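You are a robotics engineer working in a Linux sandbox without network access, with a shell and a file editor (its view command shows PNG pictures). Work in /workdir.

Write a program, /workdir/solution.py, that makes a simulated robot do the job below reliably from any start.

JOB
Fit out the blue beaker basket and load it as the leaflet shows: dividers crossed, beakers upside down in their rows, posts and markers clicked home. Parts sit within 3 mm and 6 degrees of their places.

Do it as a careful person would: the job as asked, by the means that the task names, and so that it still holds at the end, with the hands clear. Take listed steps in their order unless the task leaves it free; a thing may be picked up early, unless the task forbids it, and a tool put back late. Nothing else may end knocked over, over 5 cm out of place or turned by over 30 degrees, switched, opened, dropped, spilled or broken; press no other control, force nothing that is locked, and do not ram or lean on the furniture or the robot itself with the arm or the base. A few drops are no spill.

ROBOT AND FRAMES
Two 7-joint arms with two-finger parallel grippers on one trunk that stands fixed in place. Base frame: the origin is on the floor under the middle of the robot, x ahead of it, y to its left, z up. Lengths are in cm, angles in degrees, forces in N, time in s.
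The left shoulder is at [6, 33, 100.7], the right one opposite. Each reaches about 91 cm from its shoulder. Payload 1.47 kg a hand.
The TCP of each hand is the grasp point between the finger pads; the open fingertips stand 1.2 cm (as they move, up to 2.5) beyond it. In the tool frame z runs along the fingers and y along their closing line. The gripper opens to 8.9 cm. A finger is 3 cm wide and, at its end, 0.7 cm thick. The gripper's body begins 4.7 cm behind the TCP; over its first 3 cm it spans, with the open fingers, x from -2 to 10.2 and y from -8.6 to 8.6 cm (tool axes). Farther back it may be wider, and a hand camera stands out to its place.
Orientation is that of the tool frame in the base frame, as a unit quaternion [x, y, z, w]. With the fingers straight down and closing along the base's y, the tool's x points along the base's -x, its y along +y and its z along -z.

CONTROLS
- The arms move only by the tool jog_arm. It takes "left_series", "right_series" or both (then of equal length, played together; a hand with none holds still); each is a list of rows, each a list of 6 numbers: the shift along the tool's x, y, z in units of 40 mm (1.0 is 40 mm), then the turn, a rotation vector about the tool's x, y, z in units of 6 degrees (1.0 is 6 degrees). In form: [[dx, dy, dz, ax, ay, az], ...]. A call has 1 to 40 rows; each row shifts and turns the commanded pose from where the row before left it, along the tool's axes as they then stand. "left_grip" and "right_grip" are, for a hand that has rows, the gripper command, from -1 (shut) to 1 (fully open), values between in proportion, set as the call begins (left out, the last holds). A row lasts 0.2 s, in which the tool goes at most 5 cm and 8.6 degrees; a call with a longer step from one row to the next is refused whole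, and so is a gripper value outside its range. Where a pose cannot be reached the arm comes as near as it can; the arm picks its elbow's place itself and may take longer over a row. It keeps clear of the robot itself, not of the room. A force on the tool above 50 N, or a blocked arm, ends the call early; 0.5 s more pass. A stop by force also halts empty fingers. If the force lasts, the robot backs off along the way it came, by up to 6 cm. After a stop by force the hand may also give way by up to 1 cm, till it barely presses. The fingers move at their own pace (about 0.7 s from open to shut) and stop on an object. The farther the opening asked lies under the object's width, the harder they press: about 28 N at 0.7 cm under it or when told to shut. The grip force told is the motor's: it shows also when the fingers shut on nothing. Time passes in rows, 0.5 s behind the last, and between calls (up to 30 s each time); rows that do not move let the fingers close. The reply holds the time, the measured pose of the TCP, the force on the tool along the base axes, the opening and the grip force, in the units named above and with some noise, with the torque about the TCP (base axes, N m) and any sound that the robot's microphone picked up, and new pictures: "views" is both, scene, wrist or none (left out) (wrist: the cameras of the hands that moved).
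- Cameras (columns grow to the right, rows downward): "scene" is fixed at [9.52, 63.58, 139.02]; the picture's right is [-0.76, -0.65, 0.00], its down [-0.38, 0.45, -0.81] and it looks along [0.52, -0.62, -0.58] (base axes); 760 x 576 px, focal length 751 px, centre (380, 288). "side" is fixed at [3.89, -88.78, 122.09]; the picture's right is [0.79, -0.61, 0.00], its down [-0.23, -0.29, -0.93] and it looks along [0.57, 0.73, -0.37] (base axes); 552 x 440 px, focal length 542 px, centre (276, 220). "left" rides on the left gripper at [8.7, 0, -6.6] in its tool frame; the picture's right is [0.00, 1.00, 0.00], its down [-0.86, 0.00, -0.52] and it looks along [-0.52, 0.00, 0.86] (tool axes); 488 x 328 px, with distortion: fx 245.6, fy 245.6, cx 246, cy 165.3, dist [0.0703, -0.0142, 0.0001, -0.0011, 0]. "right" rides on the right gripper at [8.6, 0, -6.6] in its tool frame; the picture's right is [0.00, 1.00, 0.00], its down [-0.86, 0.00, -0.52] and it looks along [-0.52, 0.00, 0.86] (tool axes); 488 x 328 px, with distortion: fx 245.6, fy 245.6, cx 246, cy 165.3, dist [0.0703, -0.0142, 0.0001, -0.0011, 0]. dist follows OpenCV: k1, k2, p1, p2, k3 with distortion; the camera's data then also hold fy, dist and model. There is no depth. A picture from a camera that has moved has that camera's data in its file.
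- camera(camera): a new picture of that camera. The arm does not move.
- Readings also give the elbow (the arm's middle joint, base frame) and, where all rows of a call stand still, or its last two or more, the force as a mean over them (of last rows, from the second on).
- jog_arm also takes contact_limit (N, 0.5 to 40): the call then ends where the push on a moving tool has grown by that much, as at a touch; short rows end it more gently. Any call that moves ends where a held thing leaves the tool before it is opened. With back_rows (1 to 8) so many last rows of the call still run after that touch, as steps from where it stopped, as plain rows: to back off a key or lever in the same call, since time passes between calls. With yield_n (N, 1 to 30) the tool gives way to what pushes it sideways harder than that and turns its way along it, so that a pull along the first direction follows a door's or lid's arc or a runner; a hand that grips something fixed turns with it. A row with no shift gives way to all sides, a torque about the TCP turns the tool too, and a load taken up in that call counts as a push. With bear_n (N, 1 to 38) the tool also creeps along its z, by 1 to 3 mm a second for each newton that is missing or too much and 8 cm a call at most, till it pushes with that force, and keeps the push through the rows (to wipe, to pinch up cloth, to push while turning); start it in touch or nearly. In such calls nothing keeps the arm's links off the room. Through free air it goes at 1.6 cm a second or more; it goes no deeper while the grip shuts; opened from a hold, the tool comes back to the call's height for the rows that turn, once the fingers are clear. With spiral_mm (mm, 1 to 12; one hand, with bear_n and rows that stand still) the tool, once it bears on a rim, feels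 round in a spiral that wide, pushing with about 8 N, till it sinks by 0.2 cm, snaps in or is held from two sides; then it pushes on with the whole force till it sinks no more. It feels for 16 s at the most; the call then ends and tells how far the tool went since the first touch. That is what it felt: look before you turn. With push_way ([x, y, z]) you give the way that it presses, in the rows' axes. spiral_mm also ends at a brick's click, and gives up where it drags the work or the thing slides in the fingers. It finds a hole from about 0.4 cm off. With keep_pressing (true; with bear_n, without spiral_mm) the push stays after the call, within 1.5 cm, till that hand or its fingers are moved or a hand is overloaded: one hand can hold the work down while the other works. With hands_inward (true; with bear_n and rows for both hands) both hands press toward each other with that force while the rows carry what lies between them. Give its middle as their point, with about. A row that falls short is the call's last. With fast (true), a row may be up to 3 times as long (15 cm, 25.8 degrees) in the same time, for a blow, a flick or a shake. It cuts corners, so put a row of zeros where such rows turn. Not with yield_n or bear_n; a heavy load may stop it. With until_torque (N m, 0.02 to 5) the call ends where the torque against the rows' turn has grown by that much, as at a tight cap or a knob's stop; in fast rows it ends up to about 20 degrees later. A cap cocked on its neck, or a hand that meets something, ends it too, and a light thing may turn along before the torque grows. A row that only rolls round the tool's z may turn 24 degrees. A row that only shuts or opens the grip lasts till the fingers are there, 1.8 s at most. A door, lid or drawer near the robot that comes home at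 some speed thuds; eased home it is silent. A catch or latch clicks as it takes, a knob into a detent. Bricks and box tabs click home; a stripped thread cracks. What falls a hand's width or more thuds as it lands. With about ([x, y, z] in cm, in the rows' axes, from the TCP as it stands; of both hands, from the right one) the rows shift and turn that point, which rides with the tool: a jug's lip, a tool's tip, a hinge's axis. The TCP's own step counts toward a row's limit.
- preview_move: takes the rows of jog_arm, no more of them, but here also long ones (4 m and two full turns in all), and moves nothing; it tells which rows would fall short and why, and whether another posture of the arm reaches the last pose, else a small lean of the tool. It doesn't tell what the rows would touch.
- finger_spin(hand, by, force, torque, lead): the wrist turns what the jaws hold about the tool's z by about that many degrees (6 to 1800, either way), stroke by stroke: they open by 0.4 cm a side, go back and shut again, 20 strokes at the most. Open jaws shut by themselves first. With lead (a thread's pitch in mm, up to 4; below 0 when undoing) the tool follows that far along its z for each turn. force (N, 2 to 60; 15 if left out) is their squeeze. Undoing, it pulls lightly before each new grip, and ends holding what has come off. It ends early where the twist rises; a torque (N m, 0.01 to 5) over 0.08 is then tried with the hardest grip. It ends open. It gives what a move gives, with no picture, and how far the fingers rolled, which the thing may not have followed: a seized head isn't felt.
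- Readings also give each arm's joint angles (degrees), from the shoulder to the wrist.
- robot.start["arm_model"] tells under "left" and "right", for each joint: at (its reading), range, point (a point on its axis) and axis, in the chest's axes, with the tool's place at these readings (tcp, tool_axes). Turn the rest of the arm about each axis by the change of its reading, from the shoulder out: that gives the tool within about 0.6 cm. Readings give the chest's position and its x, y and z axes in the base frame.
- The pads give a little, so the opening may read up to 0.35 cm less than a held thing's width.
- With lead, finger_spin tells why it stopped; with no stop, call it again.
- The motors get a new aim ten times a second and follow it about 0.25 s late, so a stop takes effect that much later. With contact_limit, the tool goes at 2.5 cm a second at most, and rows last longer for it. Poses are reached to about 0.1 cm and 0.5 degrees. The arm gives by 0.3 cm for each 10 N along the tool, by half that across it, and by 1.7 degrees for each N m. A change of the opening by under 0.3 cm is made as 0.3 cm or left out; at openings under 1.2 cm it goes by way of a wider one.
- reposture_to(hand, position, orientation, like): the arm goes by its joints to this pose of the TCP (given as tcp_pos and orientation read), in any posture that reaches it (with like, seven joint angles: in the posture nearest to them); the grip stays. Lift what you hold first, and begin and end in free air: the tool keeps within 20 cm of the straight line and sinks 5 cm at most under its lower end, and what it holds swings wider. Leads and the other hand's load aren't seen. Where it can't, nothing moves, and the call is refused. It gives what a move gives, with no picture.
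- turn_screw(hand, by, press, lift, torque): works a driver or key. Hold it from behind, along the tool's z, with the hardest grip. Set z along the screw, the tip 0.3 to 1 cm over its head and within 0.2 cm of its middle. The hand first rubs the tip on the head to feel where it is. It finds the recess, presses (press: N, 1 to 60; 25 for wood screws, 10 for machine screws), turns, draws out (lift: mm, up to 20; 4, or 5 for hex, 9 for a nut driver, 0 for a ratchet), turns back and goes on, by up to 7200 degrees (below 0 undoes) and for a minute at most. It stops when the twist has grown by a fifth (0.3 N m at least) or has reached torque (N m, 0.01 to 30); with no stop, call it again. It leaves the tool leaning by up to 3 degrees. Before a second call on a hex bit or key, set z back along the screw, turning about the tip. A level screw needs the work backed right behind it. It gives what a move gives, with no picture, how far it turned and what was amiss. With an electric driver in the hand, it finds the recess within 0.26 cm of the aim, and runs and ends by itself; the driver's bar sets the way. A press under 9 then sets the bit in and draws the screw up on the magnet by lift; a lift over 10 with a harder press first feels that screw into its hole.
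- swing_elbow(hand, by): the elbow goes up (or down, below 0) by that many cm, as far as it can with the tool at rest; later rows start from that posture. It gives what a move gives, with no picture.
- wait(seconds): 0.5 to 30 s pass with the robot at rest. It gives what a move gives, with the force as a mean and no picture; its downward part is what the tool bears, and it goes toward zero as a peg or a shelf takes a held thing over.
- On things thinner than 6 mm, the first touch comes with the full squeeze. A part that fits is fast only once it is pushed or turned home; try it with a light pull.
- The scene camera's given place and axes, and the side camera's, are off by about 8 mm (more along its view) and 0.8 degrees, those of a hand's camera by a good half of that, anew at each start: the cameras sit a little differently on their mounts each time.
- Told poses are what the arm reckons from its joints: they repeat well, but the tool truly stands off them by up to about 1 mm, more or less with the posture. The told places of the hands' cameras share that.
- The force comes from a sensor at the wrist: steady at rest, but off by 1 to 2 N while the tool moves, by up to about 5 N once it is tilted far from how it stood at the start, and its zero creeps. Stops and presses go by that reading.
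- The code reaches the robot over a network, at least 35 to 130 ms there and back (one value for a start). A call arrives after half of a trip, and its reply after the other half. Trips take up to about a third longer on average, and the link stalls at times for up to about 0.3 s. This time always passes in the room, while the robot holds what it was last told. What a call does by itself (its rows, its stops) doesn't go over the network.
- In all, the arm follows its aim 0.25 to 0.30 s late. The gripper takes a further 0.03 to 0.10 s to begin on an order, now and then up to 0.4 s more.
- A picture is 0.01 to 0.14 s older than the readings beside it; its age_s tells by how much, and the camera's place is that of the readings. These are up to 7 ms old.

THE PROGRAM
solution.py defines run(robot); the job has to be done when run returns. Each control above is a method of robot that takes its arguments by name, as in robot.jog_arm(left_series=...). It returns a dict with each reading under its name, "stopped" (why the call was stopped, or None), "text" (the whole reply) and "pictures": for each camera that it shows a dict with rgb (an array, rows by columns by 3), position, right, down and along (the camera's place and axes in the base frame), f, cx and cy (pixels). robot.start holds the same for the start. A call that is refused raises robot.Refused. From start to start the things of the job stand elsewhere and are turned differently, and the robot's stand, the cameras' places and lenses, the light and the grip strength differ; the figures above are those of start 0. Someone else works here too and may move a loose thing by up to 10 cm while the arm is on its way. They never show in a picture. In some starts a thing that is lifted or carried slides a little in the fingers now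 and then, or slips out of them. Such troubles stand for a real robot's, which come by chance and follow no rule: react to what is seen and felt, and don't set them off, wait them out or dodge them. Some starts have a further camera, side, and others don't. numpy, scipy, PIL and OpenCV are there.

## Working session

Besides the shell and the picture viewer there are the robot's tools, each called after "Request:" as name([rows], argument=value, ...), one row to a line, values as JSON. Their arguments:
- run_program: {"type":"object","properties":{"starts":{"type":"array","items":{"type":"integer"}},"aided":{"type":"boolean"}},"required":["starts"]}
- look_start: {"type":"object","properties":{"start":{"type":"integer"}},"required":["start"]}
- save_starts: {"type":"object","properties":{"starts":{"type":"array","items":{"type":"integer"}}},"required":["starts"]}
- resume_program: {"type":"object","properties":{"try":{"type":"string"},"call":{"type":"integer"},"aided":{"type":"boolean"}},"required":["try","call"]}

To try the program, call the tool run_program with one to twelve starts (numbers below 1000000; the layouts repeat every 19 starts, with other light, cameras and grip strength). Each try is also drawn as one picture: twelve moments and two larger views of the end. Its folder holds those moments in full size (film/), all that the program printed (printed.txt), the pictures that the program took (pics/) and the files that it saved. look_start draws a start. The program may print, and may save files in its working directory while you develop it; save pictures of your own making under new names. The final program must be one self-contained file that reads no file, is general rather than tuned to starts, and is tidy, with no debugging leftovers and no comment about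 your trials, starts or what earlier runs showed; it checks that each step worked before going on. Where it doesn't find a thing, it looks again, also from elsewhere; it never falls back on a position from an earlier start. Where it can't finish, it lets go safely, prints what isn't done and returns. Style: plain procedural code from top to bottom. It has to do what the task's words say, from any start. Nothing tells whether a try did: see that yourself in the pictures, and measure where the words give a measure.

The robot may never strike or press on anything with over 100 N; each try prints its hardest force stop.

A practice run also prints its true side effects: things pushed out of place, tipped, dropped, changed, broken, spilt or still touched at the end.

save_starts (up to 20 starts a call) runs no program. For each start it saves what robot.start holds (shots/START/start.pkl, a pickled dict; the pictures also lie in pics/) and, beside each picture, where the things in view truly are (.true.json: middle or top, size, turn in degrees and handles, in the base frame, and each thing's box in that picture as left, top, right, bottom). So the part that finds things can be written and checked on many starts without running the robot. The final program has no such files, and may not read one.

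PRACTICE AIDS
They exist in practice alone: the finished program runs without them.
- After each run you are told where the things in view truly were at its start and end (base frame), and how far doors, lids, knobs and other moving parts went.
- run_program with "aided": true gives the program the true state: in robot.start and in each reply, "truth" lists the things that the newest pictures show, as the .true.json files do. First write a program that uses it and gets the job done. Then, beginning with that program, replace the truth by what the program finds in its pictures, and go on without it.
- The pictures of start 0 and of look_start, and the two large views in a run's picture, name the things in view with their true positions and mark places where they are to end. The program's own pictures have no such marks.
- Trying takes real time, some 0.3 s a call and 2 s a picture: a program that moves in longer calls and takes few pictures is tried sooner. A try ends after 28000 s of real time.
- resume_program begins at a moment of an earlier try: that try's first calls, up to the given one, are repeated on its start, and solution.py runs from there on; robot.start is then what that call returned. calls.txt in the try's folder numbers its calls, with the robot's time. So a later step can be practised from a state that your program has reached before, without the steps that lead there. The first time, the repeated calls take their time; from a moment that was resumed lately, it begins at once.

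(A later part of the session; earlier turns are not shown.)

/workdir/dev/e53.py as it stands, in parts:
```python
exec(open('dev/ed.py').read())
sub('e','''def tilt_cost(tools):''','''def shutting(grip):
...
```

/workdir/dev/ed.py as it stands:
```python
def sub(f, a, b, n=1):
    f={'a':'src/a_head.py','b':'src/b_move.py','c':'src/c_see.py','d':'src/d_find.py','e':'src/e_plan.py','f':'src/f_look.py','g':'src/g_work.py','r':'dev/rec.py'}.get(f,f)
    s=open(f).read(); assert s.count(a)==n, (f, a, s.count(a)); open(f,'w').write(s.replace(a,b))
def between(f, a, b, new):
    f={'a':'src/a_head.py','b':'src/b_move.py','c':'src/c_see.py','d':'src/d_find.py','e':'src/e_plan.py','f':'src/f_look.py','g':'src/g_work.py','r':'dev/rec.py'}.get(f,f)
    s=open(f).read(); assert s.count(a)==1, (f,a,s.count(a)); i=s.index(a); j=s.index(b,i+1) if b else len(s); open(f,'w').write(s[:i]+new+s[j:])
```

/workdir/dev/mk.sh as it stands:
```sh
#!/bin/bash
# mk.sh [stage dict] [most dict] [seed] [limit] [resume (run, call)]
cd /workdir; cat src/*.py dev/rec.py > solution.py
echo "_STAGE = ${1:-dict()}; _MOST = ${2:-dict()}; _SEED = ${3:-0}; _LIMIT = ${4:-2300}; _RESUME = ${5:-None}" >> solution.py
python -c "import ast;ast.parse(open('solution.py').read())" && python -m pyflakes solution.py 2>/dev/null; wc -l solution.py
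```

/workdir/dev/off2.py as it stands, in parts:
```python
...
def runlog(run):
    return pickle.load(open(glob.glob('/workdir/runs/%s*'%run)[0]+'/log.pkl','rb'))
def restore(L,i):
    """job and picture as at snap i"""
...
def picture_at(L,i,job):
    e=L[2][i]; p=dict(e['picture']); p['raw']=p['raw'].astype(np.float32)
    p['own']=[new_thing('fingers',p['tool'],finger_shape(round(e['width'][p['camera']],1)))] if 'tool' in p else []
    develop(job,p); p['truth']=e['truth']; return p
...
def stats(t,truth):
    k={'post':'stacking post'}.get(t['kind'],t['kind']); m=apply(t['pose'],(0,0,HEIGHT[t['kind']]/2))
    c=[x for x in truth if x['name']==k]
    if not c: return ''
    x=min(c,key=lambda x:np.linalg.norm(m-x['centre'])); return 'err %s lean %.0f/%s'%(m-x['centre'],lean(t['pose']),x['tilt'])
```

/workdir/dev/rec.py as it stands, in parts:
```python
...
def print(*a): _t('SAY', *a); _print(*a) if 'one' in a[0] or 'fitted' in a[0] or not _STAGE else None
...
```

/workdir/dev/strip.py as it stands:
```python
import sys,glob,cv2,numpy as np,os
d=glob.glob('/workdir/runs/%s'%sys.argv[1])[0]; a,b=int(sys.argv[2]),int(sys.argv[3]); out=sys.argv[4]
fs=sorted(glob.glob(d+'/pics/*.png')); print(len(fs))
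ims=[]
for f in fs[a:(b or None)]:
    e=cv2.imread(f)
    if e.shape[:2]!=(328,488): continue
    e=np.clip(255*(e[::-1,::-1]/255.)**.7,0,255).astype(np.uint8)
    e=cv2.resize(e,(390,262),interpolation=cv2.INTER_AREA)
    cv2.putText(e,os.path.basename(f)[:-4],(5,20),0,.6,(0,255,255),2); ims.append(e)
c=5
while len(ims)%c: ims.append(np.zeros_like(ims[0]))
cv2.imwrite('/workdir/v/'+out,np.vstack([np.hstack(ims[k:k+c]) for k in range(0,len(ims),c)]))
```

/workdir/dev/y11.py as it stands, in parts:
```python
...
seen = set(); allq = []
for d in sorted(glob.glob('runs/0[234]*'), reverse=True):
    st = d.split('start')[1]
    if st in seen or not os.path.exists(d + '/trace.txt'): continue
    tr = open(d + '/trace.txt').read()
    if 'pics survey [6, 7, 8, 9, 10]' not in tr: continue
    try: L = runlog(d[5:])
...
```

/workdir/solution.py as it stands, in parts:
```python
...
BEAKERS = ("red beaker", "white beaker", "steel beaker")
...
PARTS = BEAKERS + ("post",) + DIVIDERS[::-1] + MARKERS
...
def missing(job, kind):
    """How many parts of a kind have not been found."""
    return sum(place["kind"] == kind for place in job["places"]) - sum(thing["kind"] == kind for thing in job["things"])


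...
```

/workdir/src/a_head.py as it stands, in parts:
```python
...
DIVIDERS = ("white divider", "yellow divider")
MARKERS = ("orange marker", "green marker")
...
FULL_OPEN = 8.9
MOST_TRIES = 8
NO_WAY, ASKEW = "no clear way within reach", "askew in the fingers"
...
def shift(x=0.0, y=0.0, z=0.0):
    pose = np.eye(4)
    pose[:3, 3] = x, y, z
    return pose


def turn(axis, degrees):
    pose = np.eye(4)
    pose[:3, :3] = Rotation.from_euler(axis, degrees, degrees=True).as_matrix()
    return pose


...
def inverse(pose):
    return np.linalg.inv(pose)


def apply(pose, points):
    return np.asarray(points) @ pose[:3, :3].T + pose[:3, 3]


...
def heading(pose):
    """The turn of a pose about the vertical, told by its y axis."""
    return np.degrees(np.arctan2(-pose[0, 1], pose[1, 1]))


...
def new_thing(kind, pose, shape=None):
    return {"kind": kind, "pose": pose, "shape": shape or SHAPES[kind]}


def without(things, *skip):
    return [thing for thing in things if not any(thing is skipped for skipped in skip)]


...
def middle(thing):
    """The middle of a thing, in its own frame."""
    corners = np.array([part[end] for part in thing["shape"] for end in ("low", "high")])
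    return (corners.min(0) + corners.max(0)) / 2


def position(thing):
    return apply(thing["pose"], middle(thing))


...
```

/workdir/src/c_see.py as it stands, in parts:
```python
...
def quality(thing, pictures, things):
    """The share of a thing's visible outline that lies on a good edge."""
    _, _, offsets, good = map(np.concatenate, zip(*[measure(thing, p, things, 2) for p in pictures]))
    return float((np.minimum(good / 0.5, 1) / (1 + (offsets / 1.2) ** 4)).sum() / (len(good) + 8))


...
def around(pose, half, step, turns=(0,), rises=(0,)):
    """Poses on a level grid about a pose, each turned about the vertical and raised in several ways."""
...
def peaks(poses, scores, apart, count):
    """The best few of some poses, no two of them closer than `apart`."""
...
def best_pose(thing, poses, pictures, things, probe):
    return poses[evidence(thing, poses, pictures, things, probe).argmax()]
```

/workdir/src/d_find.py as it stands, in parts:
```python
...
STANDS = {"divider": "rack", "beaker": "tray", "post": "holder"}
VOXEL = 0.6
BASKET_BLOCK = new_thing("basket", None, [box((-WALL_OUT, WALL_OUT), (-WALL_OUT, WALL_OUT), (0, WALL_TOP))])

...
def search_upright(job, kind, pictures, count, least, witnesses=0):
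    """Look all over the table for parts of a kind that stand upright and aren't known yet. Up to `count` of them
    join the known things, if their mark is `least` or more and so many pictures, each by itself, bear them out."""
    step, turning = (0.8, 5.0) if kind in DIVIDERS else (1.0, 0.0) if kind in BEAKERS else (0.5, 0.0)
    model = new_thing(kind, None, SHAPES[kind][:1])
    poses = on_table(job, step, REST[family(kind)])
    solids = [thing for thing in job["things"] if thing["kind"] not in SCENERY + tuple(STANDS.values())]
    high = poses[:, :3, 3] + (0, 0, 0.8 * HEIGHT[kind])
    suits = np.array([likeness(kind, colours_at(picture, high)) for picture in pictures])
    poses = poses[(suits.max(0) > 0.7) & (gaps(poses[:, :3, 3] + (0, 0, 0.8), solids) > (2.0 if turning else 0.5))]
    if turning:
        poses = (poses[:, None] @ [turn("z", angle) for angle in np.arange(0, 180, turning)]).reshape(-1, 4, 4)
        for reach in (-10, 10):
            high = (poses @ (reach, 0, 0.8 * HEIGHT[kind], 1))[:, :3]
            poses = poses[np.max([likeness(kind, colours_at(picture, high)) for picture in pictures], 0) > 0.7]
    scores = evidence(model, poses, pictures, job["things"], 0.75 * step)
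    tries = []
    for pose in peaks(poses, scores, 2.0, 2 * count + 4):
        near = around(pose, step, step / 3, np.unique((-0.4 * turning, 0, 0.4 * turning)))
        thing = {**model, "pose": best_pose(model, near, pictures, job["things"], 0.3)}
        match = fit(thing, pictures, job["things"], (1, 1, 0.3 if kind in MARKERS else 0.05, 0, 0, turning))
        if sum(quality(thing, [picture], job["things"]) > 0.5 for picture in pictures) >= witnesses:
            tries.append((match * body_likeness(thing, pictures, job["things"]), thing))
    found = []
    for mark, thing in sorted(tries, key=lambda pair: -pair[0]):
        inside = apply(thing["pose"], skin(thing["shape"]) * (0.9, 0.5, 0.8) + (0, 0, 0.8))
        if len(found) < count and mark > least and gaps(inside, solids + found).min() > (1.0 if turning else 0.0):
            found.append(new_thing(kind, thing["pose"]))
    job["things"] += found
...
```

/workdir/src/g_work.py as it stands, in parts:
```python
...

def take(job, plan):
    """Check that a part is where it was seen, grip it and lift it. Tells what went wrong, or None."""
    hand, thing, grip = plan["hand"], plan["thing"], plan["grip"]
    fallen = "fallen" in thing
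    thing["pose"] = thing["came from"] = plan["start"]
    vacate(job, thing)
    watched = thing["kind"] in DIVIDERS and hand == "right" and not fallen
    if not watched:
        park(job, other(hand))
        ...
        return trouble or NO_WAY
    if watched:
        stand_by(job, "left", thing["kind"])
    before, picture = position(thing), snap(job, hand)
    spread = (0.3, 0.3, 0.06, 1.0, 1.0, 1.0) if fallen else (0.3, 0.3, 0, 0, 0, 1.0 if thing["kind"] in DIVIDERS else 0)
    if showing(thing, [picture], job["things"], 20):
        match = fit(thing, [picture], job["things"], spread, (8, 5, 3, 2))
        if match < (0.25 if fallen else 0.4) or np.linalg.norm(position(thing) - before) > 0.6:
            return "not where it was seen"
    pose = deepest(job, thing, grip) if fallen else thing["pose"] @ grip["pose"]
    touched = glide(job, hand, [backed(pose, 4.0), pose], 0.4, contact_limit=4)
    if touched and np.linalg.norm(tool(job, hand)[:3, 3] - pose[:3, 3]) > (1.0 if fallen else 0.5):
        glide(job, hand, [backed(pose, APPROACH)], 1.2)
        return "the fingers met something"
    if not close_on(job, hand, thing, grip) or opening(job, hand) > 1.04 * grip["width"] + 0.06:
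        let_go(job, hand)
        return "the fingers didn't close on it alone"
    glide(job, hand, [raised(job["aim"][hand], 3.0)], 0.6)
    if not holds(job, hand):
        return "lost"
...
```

```bash
cd /workdir; python - <<'EOF'
exec(open('dev/ed.py').read())
sub('d', '''    tries = []
    for pose in peaks(poses, scores, 2.0, 2 * count + 4):
        near = around(pose, step, step / 3, np.unique((-0.4 * turning, 0, 0.4 * turning)))
        thing = {**model, "pose": best_pose(model, near, pictures, job["things"], 0.3)}
        match''', '''    turns, tries = np.unique((-0.4 * turning, 0, 0.4 * turning)), []
    guesses = [best_pose(model, around(pose, step, step / 3, turns), pictures, job["things"], 0.3)
               for pose in peaks(poses, scores, 2.0, 2 * count + 4)]
    guesses += [known["pose"] @ shift(0, side) for known in solids for side in (-RACK_PITCH, RACK_PITCH)
                if kind in DIVIDERS and known["kind"] in DIVIDERS and "fallen" not in known]
    for pose in guesses:
        thing = {**model, "pose": pose}
        match''')
sub('d', '''    join the known things, if their mark is `least` or more and so many pictures, each by itself, bear them out."""
''', '''    join the known things, if their mark is `least` or more and so many pictures, each by itself, bear them out.
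    A divider is also looked for right beside each known one."""
''')
sub('d', '''VOXEL = 0.6
''', '''RACK_PITCH = 4.0
VOXEL = 0.6
''')
sub('g', '''def take(job, plan):''', '''def straighten(divider):
    """A divider that seems to lean a little is to be gripped straight: canted, it would jam in the rack and lift it."""
    cant = np.degrees(np.arctan2(divider["pose"][2, 1], divider["pose"][2, 2]))
    if abs(cant) < 6:
        divider["pose"] = divider["pose"] @ shift(*middle(divider)) @ turn("x", -cant) @ shift(*-middle(divider))


def take(job, plan):''')
sub('g', '''            return "not where it was seen"
''', '''            return "not where it was seen"
    if thing["kind"] in DIVIDERS:
        straighten(thing)
''')
sub('a', 'MOST_TRIES = 8', 'MOST_TRIES = 10')
EOF
awk 'length>120' src/*.py
cat > dev/y12.py <<'EOF'
job['things'] = [t for t in job['things'] if t['kind'] not in DIVIDERS + MARKERS + tuple(STANDS.values())]
for kind in DIVIDERS[::-1]:
    for t in search_upright(job, kind, pics, 2, 0.3): pass
D = [t for t in job['things'] if t['kind'] in DIVIDERS]; out = []
for t in D:
    x = min([x for x in truth if x['name'] == t['kind']], key=lambda x: np.linalg.norm(position(t) - x['centre']))
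    e = apply(inverse(t['pose']), np.array(x['centre'])); dy = (heading(t['pose']) - x['yaw'] + 90) % 180 - 90
    q = quality(t, pics, without(job['things'], t))
    if abs(e[0]) > 0.3 or abs(e[1]) > 0.2 or abs(dy) > 1.5 or q < 0.7: out.append('%s q %.2f along %.2f side %.2f yaw %.1f' % (t['kind'], q, e[0], e[1], dy))
if out or len(D) != 4: print('   NEW', d, len(D), out, flush=True)
EOF
time python dev/y11.py dev/y12.py
python - <<'EOF'
exec(open('/workdir/dev/off2.py').read())
t=new_thing('white divider', shift(40,-20,75)@turn('z',-80)@turn('y',5)@turn('x',4)); print(position(t), t['pose'][2,:3]); straighten(t); print(position(t), t['pose'][2,:3])
EOF
```

```text
runs/040_start147 ['white divider q 0.78 along 0.03 side 0.07 yaw -1.5', 'white divider q 0.76 along 0.05 side -0.06 yaw -1.7']
runs/040_start145 ['white divider q 0.58 along 1.69 side -0.03 yaw 0.2']
runs/040_start143 ['white divider q 0.50 along 0.45 side 0.73 yaw 4.3']
runs/039_start134 ['white divider q 0.55 along -2.00 side 0.04 yaw -0.1']
runs/034_start156 ['white divider q 0.38 along 2.46 side 4.79 yaw -1.0']
runs/029_start124 ['white divider q 0.62 along 0.18 side 0.33 yaw 2.1']
runs/028_start117 ['white divider q 0.45 along 3.27 side 1.10 yaw 7.1']
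runs/020_start107 ['white divider q 0.58 along 1.38 side 0.12 yaw 0.3']
runs/020_start105 ['white divider q 0.42 along 0.19 side 0.68 yaw 3.7']
54 [[0.38 0.   0.   0.01]
 [0.74 0.   0.   0.05]
 [0.86 0.04 0.04 0.29]
 [0.91 0.14 0.12 0.91]
 [0.93 3.27 4.79 7.14]]
[ 39.86 -20.26  77.68] [-0.09  0.07  0.99]
[ 39.86 -20.26  77.68] [-0.09 -0.    1.  ]
real	6m23.320s
user	9m1.528s
sys	0m5.256s
```

```bash
cd /workdir; cat > dev/y13.py <<'EOF'
exec(open('dev/off2.py').read())
seen = set(); allq = []
for d in sorted(glob.glob('runs/0[234]*'), reverse=True):
    st = d.split('start')[1]
    if st in seen or not os.path.exists(d + '/trace.txt'): continue
    tr = open(d + '/trace.txt').read()
    if 'pics survey [6, 7, 8, 9, 10]' not in tr: continue
    try: L = runlog(d[5:])
    except Exception: continue
    if len(L[2]) < 12 or not L[2][10]['truth']: continue
    seen.add(st)
    job, _ = restore(L, 11); truth = sum([L[2][i]['truth'] for i in (6, 7, 8)], [])
    for t in [t for t in job['things'] if t['kind'] in BEAKERS + ('post',)]:
        c = [x for x in truth if x['name'] == t['kind'].replace('post', 'stacking post')]
        e = min(np.linalg.norm(position(t) - x['centre']) for x in c)
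        if t['kind'] == 'post' and e > 3: continue
        allq.append(e)
        if e > 0.3: print(d, t['kind'], round(e, 2))
    n = {k: missing(job, k) for k in PARTS if missing(job, k)}
    if n: print(d, 'missing', n)
print(len(seen), np.percentile(allq, [50, 95, 99, 100]))
EOF
python dev/y13.py; cat src/*.py > solution.py; python -m py_compile solution.py; awk 'length>120' solution.py; grep -n -i "truth\|pickle\|open(\|trial run\|start [0-9]" solution.py; mkdir -p old/src_final3; cp src/*.py old/src_final3/; cp solution.py old/solution_final3.py; wc -l solution.py
```

```text
runs/040_start144 missing {'orange marker': 1, 'green marker': 1}
runs/040_start142 missing {'green marker': 1}
runs/039_start141 white beaker 0.31
runs/034_start161 missing {'green marker': 1}
runs/029_start131 missing {'orange marker': 1}
runs/029_start125 missing {'orange marker': 1, 'green marker': 1}
runs/028_start123 missing {'green marker': 1}
runs/028_start112 missing {'orange marker': 1}
runs/020_start108 post 1.99
runs/020_start106 missing {'orange marker': 1, 'green marker': 1}
runs/020_start104 missing {'green marker': 1}
54 [0.09 0.18 0.24 1.99]
2230 solution.py
```

```bash
cd /workdir; grep -E "upright post|TAKE post|take post|SAY" runs/020_start108/trace.txt | cut -c1-170 | head -12; python - <<'EOF'
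exec(open('/workdir/dev/off2.py').read())
L = runlog('020_start108'); job, _ = restore(L, 11); pics = [picture_at(L, i, job) for i in range(11)]
job['things'] = [t for t in job['things'] if t['kind'] not in DIVIDERS + MARKERS + ('post',) + tuple(STANDS.values())]
for t in search_upright(job, 'post', pics, 4, 0.3): print(position(t), quality(t, pics, without(job['things'], t)))
print([x['centre'] for i in (0, 6, 7, 8) for x in L[2][i]['truth'] if 'post' in x['name']])
EOF
```

```text
[43 75s] upright post 4 [36.6 42.  74.6] [37.3 37.9 74.6] [36.  46.2 74.6] [36.4 48.6 74.6]
[168 285s] SAY red beaker: lost
[291 532s] SAY red beaker: lost
[540 951s] TAKE post left tilt 30->30 yaw -80->-90 w 1.9 cost 3.1(0.0) from [36.  49.7 79.1] to [65.2 -3.3 76. ]
[548 968s]   fit take post q 0.14 [-0.02  0.32  0.    0.    0.   -0.  ] T [ 0.68 -0.26  0.04] tilt 0/0
[548 968s] SAY post: not where it was seen
[577 1027s] upright post 1 [35.4 50.3 74.6]
[577 1027s] TAKE post left tilt 30->30 yaw -80->-90 w 1.9 cost 2.8(0.0) from [36.6 42.1 79.1] to [65.3 -3.2 76. ]
[582 1037s]   fit take post q 0.82 [ 0.02 -0.09  0.    0.    0.   -0.  ] 
[590 1049s] SAY post: lost
[621 1112s] upright post 1
[632 1140s] TAKE post left tilt 2->2 yaw 179->179 w 1.9 cost 3.6(0.4) from [44.2 40.4 76.5] to relay
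[36.63 42.01 79.13] 0.8233019083264075
[37.26 37.87 79.13] 0.7591705805836642
[36.01 46.18 79.14] 0.7420969783922536
[36.37 48.62 79.14] 0.37646336723368745
[[35.3, 50.3, 79.1], [36.0, 46.1, 79.1], [35.3, 50.3, 79.1], [36.0, 46.1, 79.1], [35.3, 50.3, 79.1], [36.0, 46.1, 79.1], [35.3, 50.3, 79.1], [36.0, 46.1, 79.1]]
```

Request:
run_program(starts=[175,176,177,178,179,180,181,182,183,184,185,186])

```text
start 175: the program ran to its end; ended at 827 s after 535 calls; force stops 0; side effects: none; picture: runs/041_start175/film.png
truly, at the start (base frame, cm): beaker basket middle [51.8, 5.0, 76.2], turned -90.0 degrees; yellow divider middle [47.1, -26.9, 77.3], turned -89.0 degrees; white divider middle [43.1, -26.9, 77.3], turned -89.0 degrees; yellow divider middle [39.1, -27.0, 77.3], turned -89.0 degrees; white divider middle [35.1, -27.0, 77.3], turned -89.0 degrees; red beaker middle [57.1, 34.2, 79.2], turned 92.0 degrees; red beaker middle [47.6, 42.3, 79.2], turned 92.0 degrees; red beaker middle [66.6, 26.1, 79.2], turned 92.0 degrees; white beaker middle [48.3, 25.3, 78.7], turned 92.0 degrees; white beaker middle [65.9, 43.1, 78.7], turned 92.0 degrees; white beaker middle [56.7, 42.7, 78.7], turned 92.0 degrees; steel beaker middle [66.3, 34.6, 78.2], turned 92.0 degrees; steel beaker middle [57.5, 25.7, 78.2], turned 92.0 degrees; steel beaker middle [47.9, 33.8, 78.2], turned 92.0 degrees; stacking post middle [37.7, 44.5, 79.1], turned 90.0 degrees; stacking post middle [37.7, 40.3, 79.1], turned 90.0 degrees
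truly, at the end (base frame, cm): beaker basket middle [51.8, 4.6, 76.2], turned -89.0 degrees; yellow divider middle [52.2, 0.5, 77.2], turned 1.0 degrees; white divider middle [56.2, 4.7, 77.2], turned -89.0 degrees; yellow divider middle [52.1, 8.5, 77.2], turned 1.0 degrees; white divider middle [48.2, 4.5, 77.2], turned -89.0 degrees; red beaker middle [60.4, -3.3, 79.3], turned 54.0 degrees; red beaker middle [60.2, 4.7, 79.3], turned 55.0 degrees; red beaker middle [60.1, 12.9, 79.3], turned 75.0 degrees; white beaker middle [52.4, -3.4, 78.8], turned 63.0 degrees; white beaker middle [52.0, 12.6, 78.8], turned 54.0 degrees; white beaker middle [52.1, 4.6, 78.8], turned 54.0 degrees; steel beaker middle [44.0, 12.4, 78.3], turned 64.0 degrees; steel beaker middle [44.2, -3.7, 78.3], turned 54.0 degrees; steel beaker middle [44.1, 4.4, 78.3], turned 54.0 degrees; stacking post middle [65.6, -8.2, 80.5], turned 52.0 degrees; stacking post middle [38.7, 17.4, 80.5], turned 52.0 degrees
The basket is fitted out and loaded.

start 176: the program ran to its end; ended at 882 s after 550 calls; force stops 0; side effects: none; picture: runs/041_start176/film.png
truly, at the start (base frame, cm): beaker basket middle [55.3, -9.6, 76.2], turned -89.0 degrees; yellow divider middle [53.7, -44.1, 77.3], turned -75.0 degrees; white divider middle [49.8, -45.1, 77.3], turned -75.0 degrees; yellow divider middle [46.0, -46.1, 77.3], turned -75.0 degrees; white divider middle [42.1, -47.1, 77.3], turned -75.0 degrees; red beaker middle [62.7, 19.4, 79.2], turned 90.0 degrees; red beaker middle [53.5, 27.8, 79.2], turned 90.0 degrees; red beaker middle [72.0, 10.9, 79.2], turned 90.0 degrees; white beaker middle [53.6, 10.8, 78.7], turned 90.0 degrees; white beaker middle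 [71.9, 27.9, 78.7], turned 90.0 degrees; white beaker middle [62.7, 27.9, 78.7], turned 90.0 degrees; steel beaker middle [71.9, 19.4, 78.2], turned 90.0 degrees; steel beaker middle [62.8, 10.9, 78.2], turned 90.0 degrees; steel beaker middle [53.5, 19.3, 78.2], turned 90.0 degrees; stacking post middle [43.4, 29.5, 79.1], turned 88.0 degrees; stacking post middle [43.3, 25.3, 79.1], turned 88.0 degrees
truly, at the end (base frame, cm): beaker basket middle [55.3, -9.5, 76.2], turned -89.0 degrees; yellow divider middle [55.6, -13.5, 77.2], turned 1.0 degrees; white divider middle [59.6, -9.4, 77.2], turned -89.0 degrees; yellow divider middle [55.5, -5.5, 77.2], turned 1.0 degrees; white divider middle [51.6, -9.6, 77.2], turned -89.0 degrees; red beaker middle [63.8, -17.4, 79.3], turned 61.0 degrees; red beaker middle [63.5, -1.2, 79.3], turned 62.0 degrees; red beaker middle [63.6, -9.4, 79.3], turned 72.0 degrees; white beaker middle [55.8, -17.6, 78.8], turned 62.0 degrees; white beaker middle [55.4, -1.5, 78.8], turned 62.0 degrees; white beaker middle [55.6, -9.5, 78.8], turned 52.0 degrees; steel beaker middle [47.3, -1.7, 78.3], turned 63.0 degrees; steel beaker middle [47.7, -17.8, 78.3], turned 62.0 degrees; steel beaker middle [47.6, -9.8, 78.3], turned 66.0 degrees; stacking post middle [42.1, 3.3, 80.5], turned 51.0 degrees; stacking post middle [42.8, -23.0, 80.5], turned 39.0 degrees
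The basket is fitted out and loaded.

start 177: the program ran to its end; ended at 837 s after 547 calls; force stops 0; side effects: none; picture: runs/041_start177/film.png
truly, at the start (base frame, cm): beaker basket middle [53.0, 0.9, 76.2], turned -90.0 degrees; yellow divider middle [50.2, -36.7, 77.3], turned -86.0 degrees; white divider middle [46.2, -37.0, 77.3], turned -86.0 degrees; yellow divider middle [42.2, -37.3, 77.3], turned -86.0 degrees; white divider middle [38.2, -37.6, 77.3], turned -86.0 degrees; red beaker middle [57.6, 29.5, 79.2], turned 90.0 degrees; red beaker middle [48.4, 38.0, 79.2], turned 90.0 degrees; red beaker middle [66.8, 21.0, 79.2], turned 90.0 degrees; white beaker middle [48.4, 21.0, 78.7], turned 90.0 degrees; white beaker middle [66.8, 38.0, 78.7], turned 90.0 degrees; white beaker middle [57.6, 38.0, 78.7], turned 90.0 degrees; steel beaker middle [66.8, 29.5, 78.2], turned 90.0 degrees; steel beaker middle [57.6, 21.0, 78.2], turned 90.0 degrees; steel beaker middle [48.4, 29.5, 78.2], turned 90.0 degrees; stacking post middle [38.3, 40.6, 79.1], turned 85.0 degrees; stacking post middle [38.0, 36.4, 79.1], turned 85.0 degrees
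truly, at the end (base frame, cm): beaker basket middle [52.9, 0.9, 76.2], turned -90.0 degrees; yellow divider middle [53.2, -3.0, 77.2], turned 0.0 degrees; white divider middle [57.2, 0.9, 77.2], turned -90.0 degrees; yellow divider middle [53.2, 4.9, 77.2], turned 0.0 degrees; white divider middle [49.2, 0.9, 77.2], turned -90.0 degrees; red beaker middle [61.3, -7.1, 79.3], turned 60.0 degrees; red beaker middle [61.2, 0.9, 79.3], turned 50.0 degrees; red beaker middle [61.1, 9.0, 79.3], turned 80.0 degrees; white beaker middle [53.2, -7.1, 78.8], turned 61.0 degrees; white beaker middle [53.1, 8.9, 78.8], turned 61.0 degrees; white beaker middle [53.1, 1.0, 78.8], turned 50.0 degrees; steel beaker middle [45.2, 8.9, 78.3], turned 70.0 degrees; steel beaker middle [45.3, -7.1, 78.3], turned 60.0 degrees; steel beaker middle [45.2, 1.0, 78.3], turned 61.0 degrees; stacking post middle [40.0, 14.0, 80.5], turned 45.0 degrees; stacking post middle [40.1, -12.3, 80.5], turned 26.0 degrees
The basket is fitted out and loaded.

start 178: the program ran to its end; ended at 881 s after 558 calls; force stops 0; side effects: none; picture: runs/041_start178/film.png
truly, at the start (base frame, cm): beaker basket middle [61.8, 5.0, 76.2], turned -90.0 degrees; yellow divider middle [59.0, -31.0, 77.3], turned -89.0 degrees; white divider middle [55.0, -31.1, 77.3], turned -89.0 degrees; yellow divider middle [51.0, -31.2, 77.3], turned -89.0 degrees; white divider middle [47.0, -31.3, 77.3], turned -89.0 degrees; red beaker middle [68.4, 34.9, 79.2], turned 91.0 degrees; red beaker middle [59.1, 43.3, 79.2], turned 91.0 degrees; red beaker middle [77.6, 26.5, 79.2], turned 91.0 degrees; white beaker middle [59.2, 26.3, 78.7], turned 91.0 degrees; white beaker middle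 [77.5, 43.5, 78.7], turned 91.0 degrees; white beaker middle [68.3, 43.4, 78.7], turned 91.0 degrees; steel beaker middle [77.6, 35.0, 78.2], turned 91.0 degrees; steel beaker middle [68.4, 26.4, 78.2], turned 91.0 degrees; steel beaker middle [59.2, 34.8, 78.2], turned 91.0 degrees; stacking post middle [48.8, 43.6, 79.1], turned 89.0 degrees; stacking post middle [48.8, 39.4, 79.1], turned 89.0 degrees
truly, at the end (base frame, cm): beaker basket middle [61.8, 4.8, 76.2], turned -90.0 degrees; yellow divider middle [62.1, 0.9, 77.2], turned 0.0 degrees; white divider middle [66.1, 4.9, 77.2], turned -89.0 degrees; yellow divider middle [62.1, 8.8, 77.2], turned 0.0 degrees; white divider middle [58.1, 4.8, 77.2], turned -90.0 degrees; red beaker middle [70.1, 4.9, 79.3], turned 61.0 degrees; red beaker middle [70.1, 13.0, 79.3], turned 60.0 degrees; red beaker middle [70.0, -3.1, 79.3], turned 71.0 degrees; white beaker middle [62.1, -3.2, 78.8], turned 62.0 degrees; white beaker middle [61.9, 12.9, 78.8], turned 71.0 degrees; white beaker middle [62.2, 4.9, 78.8], turned 51.0 degrees; steel beaker middle [53.9, 12.8, 78.3], turned 71.0 degrees; steel beaker middle [54.1, -3.3, 78.3], turned 62.0 degrees; steel beaker middle [54.0, 4.8, 78.3], turned 61.0 degrees; stacking post middle [75.3, -8.2, 80.5], turned 39.0 degrees; stacking post middle [48.8, 17.9, 80.5], turned 58.0 degrees
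The basket is fitted out and loaded.

start 179: the program ran to its end; ended at 840 s after 555 calls; force stops 0; side effects: none; picture: runs/041_start179/film.png
truly, at the start (base frame, cm): beaker basket middle [51.8, 5.0, 76.2], turned -90.0 degrees; yellow divider middle [49.0, -23.7, 77.3], turned -88.0 degrees; white divider middle [45.0, -23.9, 77.3], turned -88.0 degrees; yellow divider middle [41.0, -24.0, 77.3], turned -88.0 degrees; white divider middle [37.0, -24.1, 77.3], turned -88.0 degrees; red beaker middle [57.8, 34.4, 79.2], turned 90.0 degrees; red beaker middle [48.6, 42.9, 79.2], turned 90.0 degrees; red beaker middle [67.0, 25.9, 79.2], turned 90.0 degrees; white beaker middle [48.6, 25.9, 78.7], turned 90.0 degrees; white beaker middle [67.0, 42.9, 78.7], turned 90.0 degrees; white beaker middle [57.8, 42.9, 78.7], turned 90.0 degrees; steel beaker middle [67.0, 34.4, 78.2], turned 90.0 degrees; steel beaker middle [57.8, 25.9, 78.2], turned 90.0 degrees; steel beaker middle [48.6, 34.4, 78.2], turned 90.0 degrees; stacking post middle [37.7, 44.9, 79.1], turned 88.0 degrees; stacking post middle [37.5, 40.7, 79.1], turned 88.0 degrees
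truly, at the end (base frame, cm): beaker basket middle [51.8, 5.0, 76.2], turned -90.0 degrees; yellow divider middle [52.1, 1.0, 77.2], turned 0.0 degrees; white divider middle [56.1, 5.0, 77.2], turned -90.0 degrees; yellow divider middle [52.1, 9.0, 77.2], turned 0.0 degrees; white divider middle [48.1, 5.0, 77.2], turned -90.0 degrees; red beaker middle [60.1, -2.9, 79.3], turned 51.0 degrees; red beaker middle [60.0, 5.1, 79.3], turned 49.0 degrees; red beaker middle [60.1, 13.2, 79.3], turned 80.0 degrees; white beaker middle [52.2, -2.9, 78.8], turned 60.0 degrees; white beaker middle [52.1, 13.1, 78.8], turned 60.0 degrees; white beaker middle [52.1, 5.1, 78.8], turned 50.0 degrees; steel beaker middle [44.0, 13.0, 78.3], turned 60.0 degrees; steel beaker middle [44.1, -3.0, 78.3], turned 50.0 degrees; steel beaker middle [44.1, 5.1, 78.3], turned 55.0 degrees; stacking post middle [65.3, -8.1, 80.5], turned 68.0 degrees; stacking post middle [38.9, 18.1, 80.5], turned 48.0 degrees
The basket is fitted out and loaded.

start 180: the program ran to its end; ended at 994 s after 605 calls; force stops 0; side effects: none; picture: runs/041_start180/film.png
truly, at the start (base frame, cm): beaker basket middle [51.8, 10.0, 76.2], turned -90.0 degrees; yellow divider middle [48.0, -23.9, 77.3], turned -105.0 degrees; white divider middle [44.1, -22.9, 77.3], turned -105.0 degrees; yellow divider middle [40.3, -21.8, 77.3], turned -105.0 degrees; white divider middle [36.4, -20.8, 77.3], turned -105.0 degrees; red beaker middle [57.6, 39.5, 79.2], turned 90.0 degrees; red beaker middle [48.4, 48.0, 79.2], turned 90.0 degrees; red beaker middle [66.8, 31.0, 79.2], turned 90.0 degrees; white beaker middle [48.4, 31.0, 78.7], turned 90.0 degrees; white beaker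 middle [66.8, 48.0, 78.7], turned 90.0 degrees; white beaker middle [57.6, 48.0, 78.7], turned 90.0 degrees; steel beaker middle [66.8, 39.5, 78.2], turned 90.0 degrees; steel beaker middle [57.6, 31.0, 78.2], turned 90.0 degrees; steel beaker middle [48.4, 39.5, 78.2], turned 90.0 degrees; stacking post middle [37.7, 49.5, 79.1], turned 90.0 degrees; stacking post middle [37.7, 45.3, 79.1], turned 90.0 degrees
truly, at the end (base frame, cm): beaker basket middle [51.9, 9.9, 76.2], turned -90.0 degrees; yellow divider middle [52.2, 5.9, 77.2], turned -1.0 degrees; white divider middle [48.3, 10.0, 77.2], turned -90.0 degrees; yellow divider middle [52.3, 13.9, 77.2], turned 0.0 degrees; white divider middle [56.2, 9.9, 77.2], turned -90.0 degrees; red beaker middle [60.2, 1.9, 79.3], turned 51.0 degrees; red beaker middle [60.3, 10.0, 79.3], turned 50.0 degrees; red beaker middle [60.2, 18.1, 79.3], turned 80.0 degrees; white beaker middle [52.2, 1.8, 78.8], turned 60.0 degrees; white beaker middle [52.3, 17.9, 78.8], turned 60.0 degrees; white beaker middle [52.2, 10.0, 78.8], turned 49.0 degrees; steel beaker middle [44.3, 17.9, 78.3], turned 70.0 degrees; steel beaker middle [44.1, 2.0, 78.3], turned 49.0 degrees; steel beaker middle [44.2, 10.0, 78.3], turned 54.0 degrees; stacking post middle [65.3, -3.3, 80.5], turned 70.0 degrees; stacking post middle [39.2, 23.2, 80.5], turned 50.0 degrees
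green marker: laid down
The basket is fitted out and loaded.

start 181: the program ran to its end; ended at 835 s after 517 calls; force stops 1, the hardest at 50 N; side effects: none; picture: runs/041_start181/film.png
truly, at the start (base frame, cm): beaker basket middle [61.8, 10.0, 76.2], turned -90.0 degrees; yellow divider middle [57.3, -19.5, 77.3], turned -82.0 degrees; white divider middle [53.3, -20.0, 77.3], turned -82.0 degrees; yellow divider middle [49.3, -20.6, 77.3], turned -82.0 degrees; white divider middle [45.4, -21.2, 77.3], turned -82.0 degrees; red beaker middle [67.6, 39.5, 79.2], turned 90.0 degrees; red beaker middle [58.4, 48.0, 79.2], turned 90.0 degrees; red beaker middle [76.8, 31.0, 79.2], turned 90.0 degrees; white beaker middle [58.4, 31.0, 78.7], turned 90.0 degrees; white beaker middle [76.8, 48.0, 78.7], turned 90.0 degrees; white beaker middle [67.6, 48.0, 78.7], turned 90.0 degrees; steel beaker middle [76.8, 39.5, 78.2], turned 90.0 degrees; steel beaker middle [67.6, 31.0, 78.2], turned 90.0 degrees; steel beaker middle [58.4, 39.5, 78.2], turned 90.0 degrees; stacking post middle [48.4, 50.1, 79.1], turned 89.0 degrees; stacking post middle [48.3, 45.9, 79.1], turned 89.0 degrees
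truly, at the end (base frame, cm): beaker basket middle [61.7, 10.2, 76.2], turned -90.0 degrees; yellow divider middle [62.0, 6.2, 77.2], turned 0.0 degrees; white divider middle [66.0, 10.2, 77.2], turned -90.0 degrees; yellow divider middle [62.0, 14.2, 77.2], turned 0.0 degrees; white divider middle [58.0, 10.2, 77.2], turned -90.0 degrees; red beaker middle [70.2, 10.3, 79.3], turned 60.0 degrees; red beaker middle [70.1, 18.3, 79.3], turned 60.0 degrees; red beaker middle [70.2, 2.2, 79.3], turned 70.0 degrees; white beaker middle [62.0, 2.1, 78.8], turned 60.0 degrees; white beaker middle [62.1, 18.4, 78.8], turned 60.0 degrees; white beaker middle [62.2, 10.2, 78.8], turned 50.0 degrees; steel beaker middle [53.9, 18.2, 78.3], turned 70.0 degrees; steel beaker middle [54.0, 2.2, 78.3], turned 58.0 degrees; steel beaker middle [54.0, 10.3, 78.3], turned 60.0 degrees; stacking post middle [75.2, -2.9, 80.5], turned 31.0 degrees; stacking post middle [48.9, 23.4, 80.5], turned 60.0 degrees
The basket is fitted out and loaded.

start 182: the program ran to its end; ended at 962 s after 558 calls; force stops 0; side effects: none; picture: runs/041_start182/film.png
truly, at the start (base frame, cm): beaker basket middle [66.8, 0.0, 76.2], turned -90.0 degrees; yellow divider middle [63.4, -37.9, 77.3], turned -98.0 degrees; white divider middle [59.4, -37.4, 77.3], turned -98.0 degrees; yellow divider middle [55.5, -36.8, 77.3], turned -98.0 degrees; white divider middle [51.5, -36.2, 77.3], turned -98.0 degrees; red beaker middle [73.1, 28.5, 79.2], turned 90.0 degrees; red beaker middle [64.0, 37.0, 79.2], turned 90.0 degrees; red beaker middle [82.3, 20.0, 79.2], turned 90.0 degrees; white beaker middle [63.9, 20.0, 78.7], turned 90.0 degrees; white beaker middle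 [82.4, 37.0, 78.7], turned 90.0 degrees; white beaker middle [73.2, 37.0, 78.7], turned 90.0 degrees; steel beaker middle [82.3, 28.5, 78.2], turned 90.0 degrees; steel beaker middle [73.1, 20.0, 78.2], turned 90.0 degrees; steel beaker middle [63.9, 28.5, 78.2], turned 90.0 degrees; stacking post middle [52.7, 39.5, 79.1], turned 90.0 degrees; stacking post middle [52.7, 35.3, 79.1], turned 90.0 degrees
truly, at the end (base frame, cm): beaker basket middle [67.0, 0.8, 76.2], turned -90.0 degrees; yellow divider middle [67.3, -3.2, 77.2], turned 0.0 degrees; white divider middle [71.3, 0.7, 77.2], turned -90.0 degrees; yellow divider middle [67.3, 4.7, 77.2], turned 0.0 degrees; white divider middle [63.3, 0.8, 77.2], turned -90.0 degrees; red beaker middle [75.2, -7.3, 79.3], turned 60.0 degrees; red beaker middle [75.3, 0.8, 79.3], turned 60.0 degrees; red beaker middle [75.4, 8.8, 79.3], turned 80.0 degrees; white beaker middle [67.2, -7.3, 78.8], turned 70.0 degrees; white beaker middle [67.3, 8.8, 78.8], turned 70.0 degrees; white beaker middle [67.3, 0.7, 78.8], turned 59.0 degrees; steel beaker middle [59.3, 8.8, 78.3], turned 70.0 degrees; steel beaker middle [59.2, -7.2, 78.3], turned 60.0 degrees; steel beaker middle [59.3, 0.8, 78.3], turned 60.0 degrees; stacking post middle [80.5, 13.9, 80.5], turned 110.0 degrees; stacking post middle [54.2, 13.9, 80.5], turned 60.0 degrees
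The basket is fitted out and loaded.

start 183: the program ran to its end; ended at 956 s after 573 calls; force stops 0; side effects: none; picture: runs/041_start183/film.png
truly, at the start (base frame, cm): beaker basket middle [61.8, -5.0, 76.2], turned -90.0 degrees; yellow divider middle [58.4, -36.8, 77.3], turned -74.0 degrees; white divider middle [54.5, -37.9, 77.3], turned -74.0 degrees; yellow divider middle [50.7, -39.1, 77.3], turned -74.0 degrees; white divider middle [46.8, -40.2, 77.3], turned -74.0 degrees; red beaker middle [67.6, 24.5, 79.2], turned 90.0 degrees; red beaker middle [58.4, 33.0, 79.2], turned 90.0 degrees; red beaker middle [76.8, 16.0, 79.2], turned 90.0 degrees; white beaker middle [58.4, 16.0, 78.7], turned 90.0 degrees; white beaker middle [76.8, 33.0, 78.7], turned 90.0 degrees; white beaker middle [67.6, 33.0, 78.7], turned 90.0 degrees; steel beaker middle [76.8, 24.5, 78.2], turned 90.0 degrees; steel beaker middle [67.6, 16.0, 78.2], turned 90.0 degrees; steel beaker middle [58.4, 24.5, 78.2], turned 90.0 degrees; stacking post middle [47.7, 34.4, 79.1], turned 94.0 degrees; stacking post middle [48.0, 30.2, 79.1], turned 94.0 degrees
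truly, at the end (base frame, cm): beaker basket middle [61.6, -5.0, 76.2], turned -90.0 degrees; yellow divider middle [62.0, -9.0, 77.2], turned 0.0 degrees; white divider middle [66.0, -5.0, 77.2], turned -90.0 degrees; yellow divider middle [61.9, -1.0, 77.2], turned 0.0 degrees; white divider middle [58.0, -5.0, 77.2], turned -90.0 degrees; red beaker middle [70.1, -12.8, 79.3], turned 61.0 degrees; red beaker middle [70.0, -5.0, 79.3], turned 61.0 degrees; red beaker middle [69.9, 3.2, 79.3], turned 81.0 degrees; white beaker middle [62.0, -13.0, 78.8], turned 61.0 degrees; white beaker middle [61.8, 3.2, 78.8], turned 60.0 degrees; white beaker middle [61.9, -4.9, 78.8], turned 61.0 degrees; steel beaker middle [53.8, 3.0, 78.3], turned 109.0 degrees; steel beaker middle [53.9, -13.0, 78.3], turned 61.0 degrees; steel beaker middle [53.9, -5.0, 78.3], turned 61.0 degrees; stacking post middle [48.7, 8.1, 80.5], turned 65.0 degrees; stacking post middle [48.9, -18.2, 80.5], turned 44.0 degrees
steel beaker: lost
The basket is fitted out and loaded.

start 184: the program ran to its end; ended at 1207 s after 690 calls; force stops 0; side effects: none; picture: runs/041_start184/film.png
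truly, at the start (base frame, cm): beaker basket middle [51.8, 10.0, 76.2], turned -90.0 degrees; yellow divider middle [50.1, -24.7, 77.3], turned -96.0 degrees; white divider middle [46.1, -24.3, 77.3], turned -96.0 degrees; yellow divider middle [42.2, -23.9, 77.3], turned -96.0 degrees; white divider middle [38.2, -23.6, 77.3], turned -96.0 degrees; red beaker middle [57.6, 39.5, 79.2], turned 90.0 degrees; red beaker middle [48.4, 48.0, 79.2], turned 90.0 degrees; red beaker middle [66.8, 31.0, 79.2], turned 90.0 degrees; white beaker middle [48.4, 31.0, 78.7], turned 90.0 degrees; white beaker middle [66.8, 48.0, 78.7], turned 90.0 degrees; white beaker middle [57.6, 48.0, 78.7], turned 90.0 degrees; steel beaker middle [66.8, 39.5, 78.2], turned 90.0 degrees; steel beaker middle [57.6, 31.0, 78.2], turned 90.0 degrees; steel beaker middle [48.4, 39.5, 78.2], turned 90.0 degrees; stacking post middle [35.3, 50.3, 79.1], turned 99.0 degrees; stacking post middle [36.0, 46.1, 79.1], turned 99.0 degrees
truly, at the end (base frame, cm): beaker basket middle [51.7, 10.0, 76.2], turned -90.0 degrees; yellow divider middle [52.1, 6.0, 77.2], turned 0.0 degrees; white divider middle [48.0, 10.0, 77.2], turned -89.0 degrees; yellow divider middle [51.9, 14.0, 77.2], turned 0.0 degrees; white divider middle [56.0, 10.0, 77.2], turned -89.0 degrees; red beaker middle [60.2, 2.1, 79.3], turned 51.0 degrees; red beaker middle [60.0, 10.1, 79.3], turned 51.0 degrees; red beaker middle [60.0, 18.2, 79.3], turned 81.0 degrees; white beaker middle [52.0, 1.9, 78.8], turned 61.0 degrees; white beaker middle [52.0, 18.1, 78.8], turned 61.0 degrees; white beaker middle [52.0, 10.1, 78.8], turned 50.0 degrees; steel beaker middle [43.9, 18.0, 78.3], turned 60.0 degrees; steel beaker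 middle [44.0, 2.0, 78.3], turned 50.0 degrees; steel beaker middle [43.9, 10.0, 78.3], turned 54.0 degrees; stacking post middle [35.3, 50.3, 79.1], turned 99.0 degrees; stacking post middle [65.2, -3.0, 80.5], turned 70.0 degrees
post: out of reach
post: out of reach
post: out of reach
Not done: post

start 185: the program ran to its end; ended at 966 s after 635 calls; force stops 0; side effects: none; picture: runs/041_start185/film.png
truly, at the start (base frame, cm): beaker basket middle [56.8, 0.0, 76.2], turned -90.0 degrees; yellow divider middle [52.0, -35.1, 77.3], turned -79.0 degrees; white divider middle [48.1, -35.8, 77.3], turned -79.0 degrees; yellow divider middle [44.2, -36.6, 77.3], turned -79.0 degrees; white divider middle [40.2, -37.3, 77.3], turned -79.0 degrees; red beaker middle [61.8, 29.2, 79.2], turned 89.0 degrees; red beaker middle [52.7, 37.9, 79.2], turned 89.0 degrees; red beaker middle [70.8, 20.5, 79.2], turned 89.0 degrees; white beaker middle [52.4, 20.9, 78.7], turned 89.0 degrees; white beaker middle [71.1, 37.5, 78.7], turned 89.0 degrees; white beaker middle [61.9, 37.7, 78.7], turned 89.0 degrees; steel beaker middle [71.0, 29.0, 78.2], turned 89.0 degrees; steel beaker middle [61.6, 20.7, 78.2], turned 89.0 degrees; steel beaker middle [52.6, 29.4, 78.2], turned 89.0 degrees; stacking post middle [42.7, 39.5, 79.1], turned 90.0 degrees; stacking post middle [42.7, 35.3, 79.1], turned 90.0 degrees
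truly, at the end (base frame, cm): beaker basket middle [56.6, -0.2, 76.2], turned -89.0 degrees; yellow divider middle [57.1, -4.2, 77.2], turned 1.0 degrees; white divider middle [53.0, -0.3, 77.2], turned -89.0 degrees; yellow divider middle [56.9, 3.8, 77.2], turned 1.0 degrees; white divider middle [61.0, -0.1, 77.2], turned -89.0 degrees; red beaker middle [65.0, -0.1, 79.3], turned 62.0 degrees; red beaker middle [64.8, 7.9, 79.3], turned 60.0 degrees; red beaker middle [65.0, -8.1, 79.3], turned 75.0 degrees; white beaker middle [57.2, -8.3, 78.8], turned 60.0 degrees; white beaker middle [56.8, 7.8, 78.8], turned 60.0 degrees; white beaker middle [57.0, -0.3, 78.8], turned 51.0 degrees; steel beaker middle [48.6, 7.6, 78.3], turned 60.0 degrees; steel beaker middle [49.1, -8.4, 78.3], turned 60.0 degrees; steel beaker middle [49.0, -0.4, 78.3], turned 61.0 degrees; stacking post middle [43.5, 12.6, 80.5], turned 51.0 degrees; stacking post middle [44.1, -13.7, 80.5], turned 28.0 degrees
red beaker: lost
The basket is fitted out and loaded.

start 186: the program ran to its end; ended at 900 s after 567 calls; force stops 0; side effects: none; picture: runs/041_start186/film.png
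truly, at the start (base frame, cm): beaker basket middle [51.8, 5.0, 76.2], turned -90.0 degrees; yellow divider middle [48.5, -30.5, 77.3], turned -105.0 degrees; white divider middle [44.7, -29.5, 77.3], turned -105.0 degrees; yellow divider middle [40.8, -28.5, 77.3], turned -105.0 degrees; white divider middle [36.9, -27.5, 77.3], turned -105.0 degrees; red beaker middle [57.9, 34.2, 79.2], turned 88.0 degrees; red beaker middle [49.0, 43.0, 79.2], turned 88.0 degrees; red beaker middle [66.9, 25.5, 79.2], turned 88.0 degrees; white beaker middle [48.5, 26.0, 78.7], turned 88.0 degrees; white beaker middle [67.3, 42.5, 78.7], turned 88.0 degrees; white beaker middle [58.2, 42.7, 78.7], turned 88.0 degrees; steel beaker middle [67.1, 34.0, 78.2], turned 88.0 degrees; steel beaker middle [57.7, 25.7, 78.2], turned 88.0 degrees; steel beaker middle [48.7, 34.5, 78.2], turned 88.0 degrees; stacking post middle [37.5, 44.7, 79.1], turned 89.0 degrees; stacking post middle [37.4, 40.5, 79.1], turned 89.0 degrees
truly, at the end (base frame, cm): beaker basket middle [51.9, 4.2, 76.2], turned -89.0 degrees; yellow divider middle [52.3, 0.2, 77.2], turned 1.0 degrees; white divider middle [48.2, 4.1, 77.2], turned -89.0 degrees; yellow divider middle [52.1, 8.2, 77.2], turned 1.0 degrees; white divider middle [56.3, 4.2, 77.2], turned -89.0 degrees; red beaker middle [60.2, 12.3, 79.3], turned 70.0 degrees; red beaker middle [60.6, -3.9, 79.3], turned 40.0 degrees; red beaker middle [60.3, 4.3, 79.3], turned 70.0 degrees; white beaker middle [52.4, -3.9, 78.8], turned 59.0 degrees; white beaker middle [52.0, 12.1, 78.8], turned 60.0 degrees; white beaker middle [52.4, 4.2, 78.8], turned 49.0 degrees; steel beaker middle [43.8, 12.2, 78.3], turned 60.0 degrees; steel beaker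 middle [44.3, -4.0, 78.3], turned 50.0 degrees; steel beaker middle [44.1, 4.1, 78.3], turned 49.0 degrees; stacking post middle [65.6, -8.7, 80.5], turned 60.0 degrees; stacking post middle [38.8, 17.1, 80.5], turned 52.0 degrees
red beaker: the fingers met something
The basket is fitted out and loaded.
```

```bash
cd /workdir; dev/mk.sh; grep -n -i "limit\|stopp" runs/041_start181/calls.txt | grep -v "contact_limit" | head -5 | cut -c1-300; head -c 600 runs/041_start181/calls.txt; python dev/strip.py 041_start184 4 19 a.png
```

```text
2391 solution.py
1 1.9 s preview_move
2 5.8 s jog_arm
3 8.0 s reposture_to
4 8.1 s preview_move
5 13.6 s jog_arm
6 14.9 s reposture_to
7 15.1 s preview_move
8 20.7 s jog_arm
9 20.9 s camera
10 21.0 s preview_move
11 22.6 s jog_arm
12 22.7 s camera
13 22.9 s preview_move
14 28.3 s jog_arm
15 28.4 s camera
16 28.6 s preview_move
17 34.0 s jog_arm
18 34.2 s preview_move
19 38.0 s jog_arm
20 38.2 s camera
21 38.3 s preview_move
22 40.5 s jog_arm
23 40.7 s camera
24 40.9 s preview_move
25 44.7 s jog_arm
26 44.9 s camera
27 48.2 s preview_move
28 52.1 s jog_arm
29 52.2 s camera
30 52.4 s preview_move
31 56.3 s jog_a112
```

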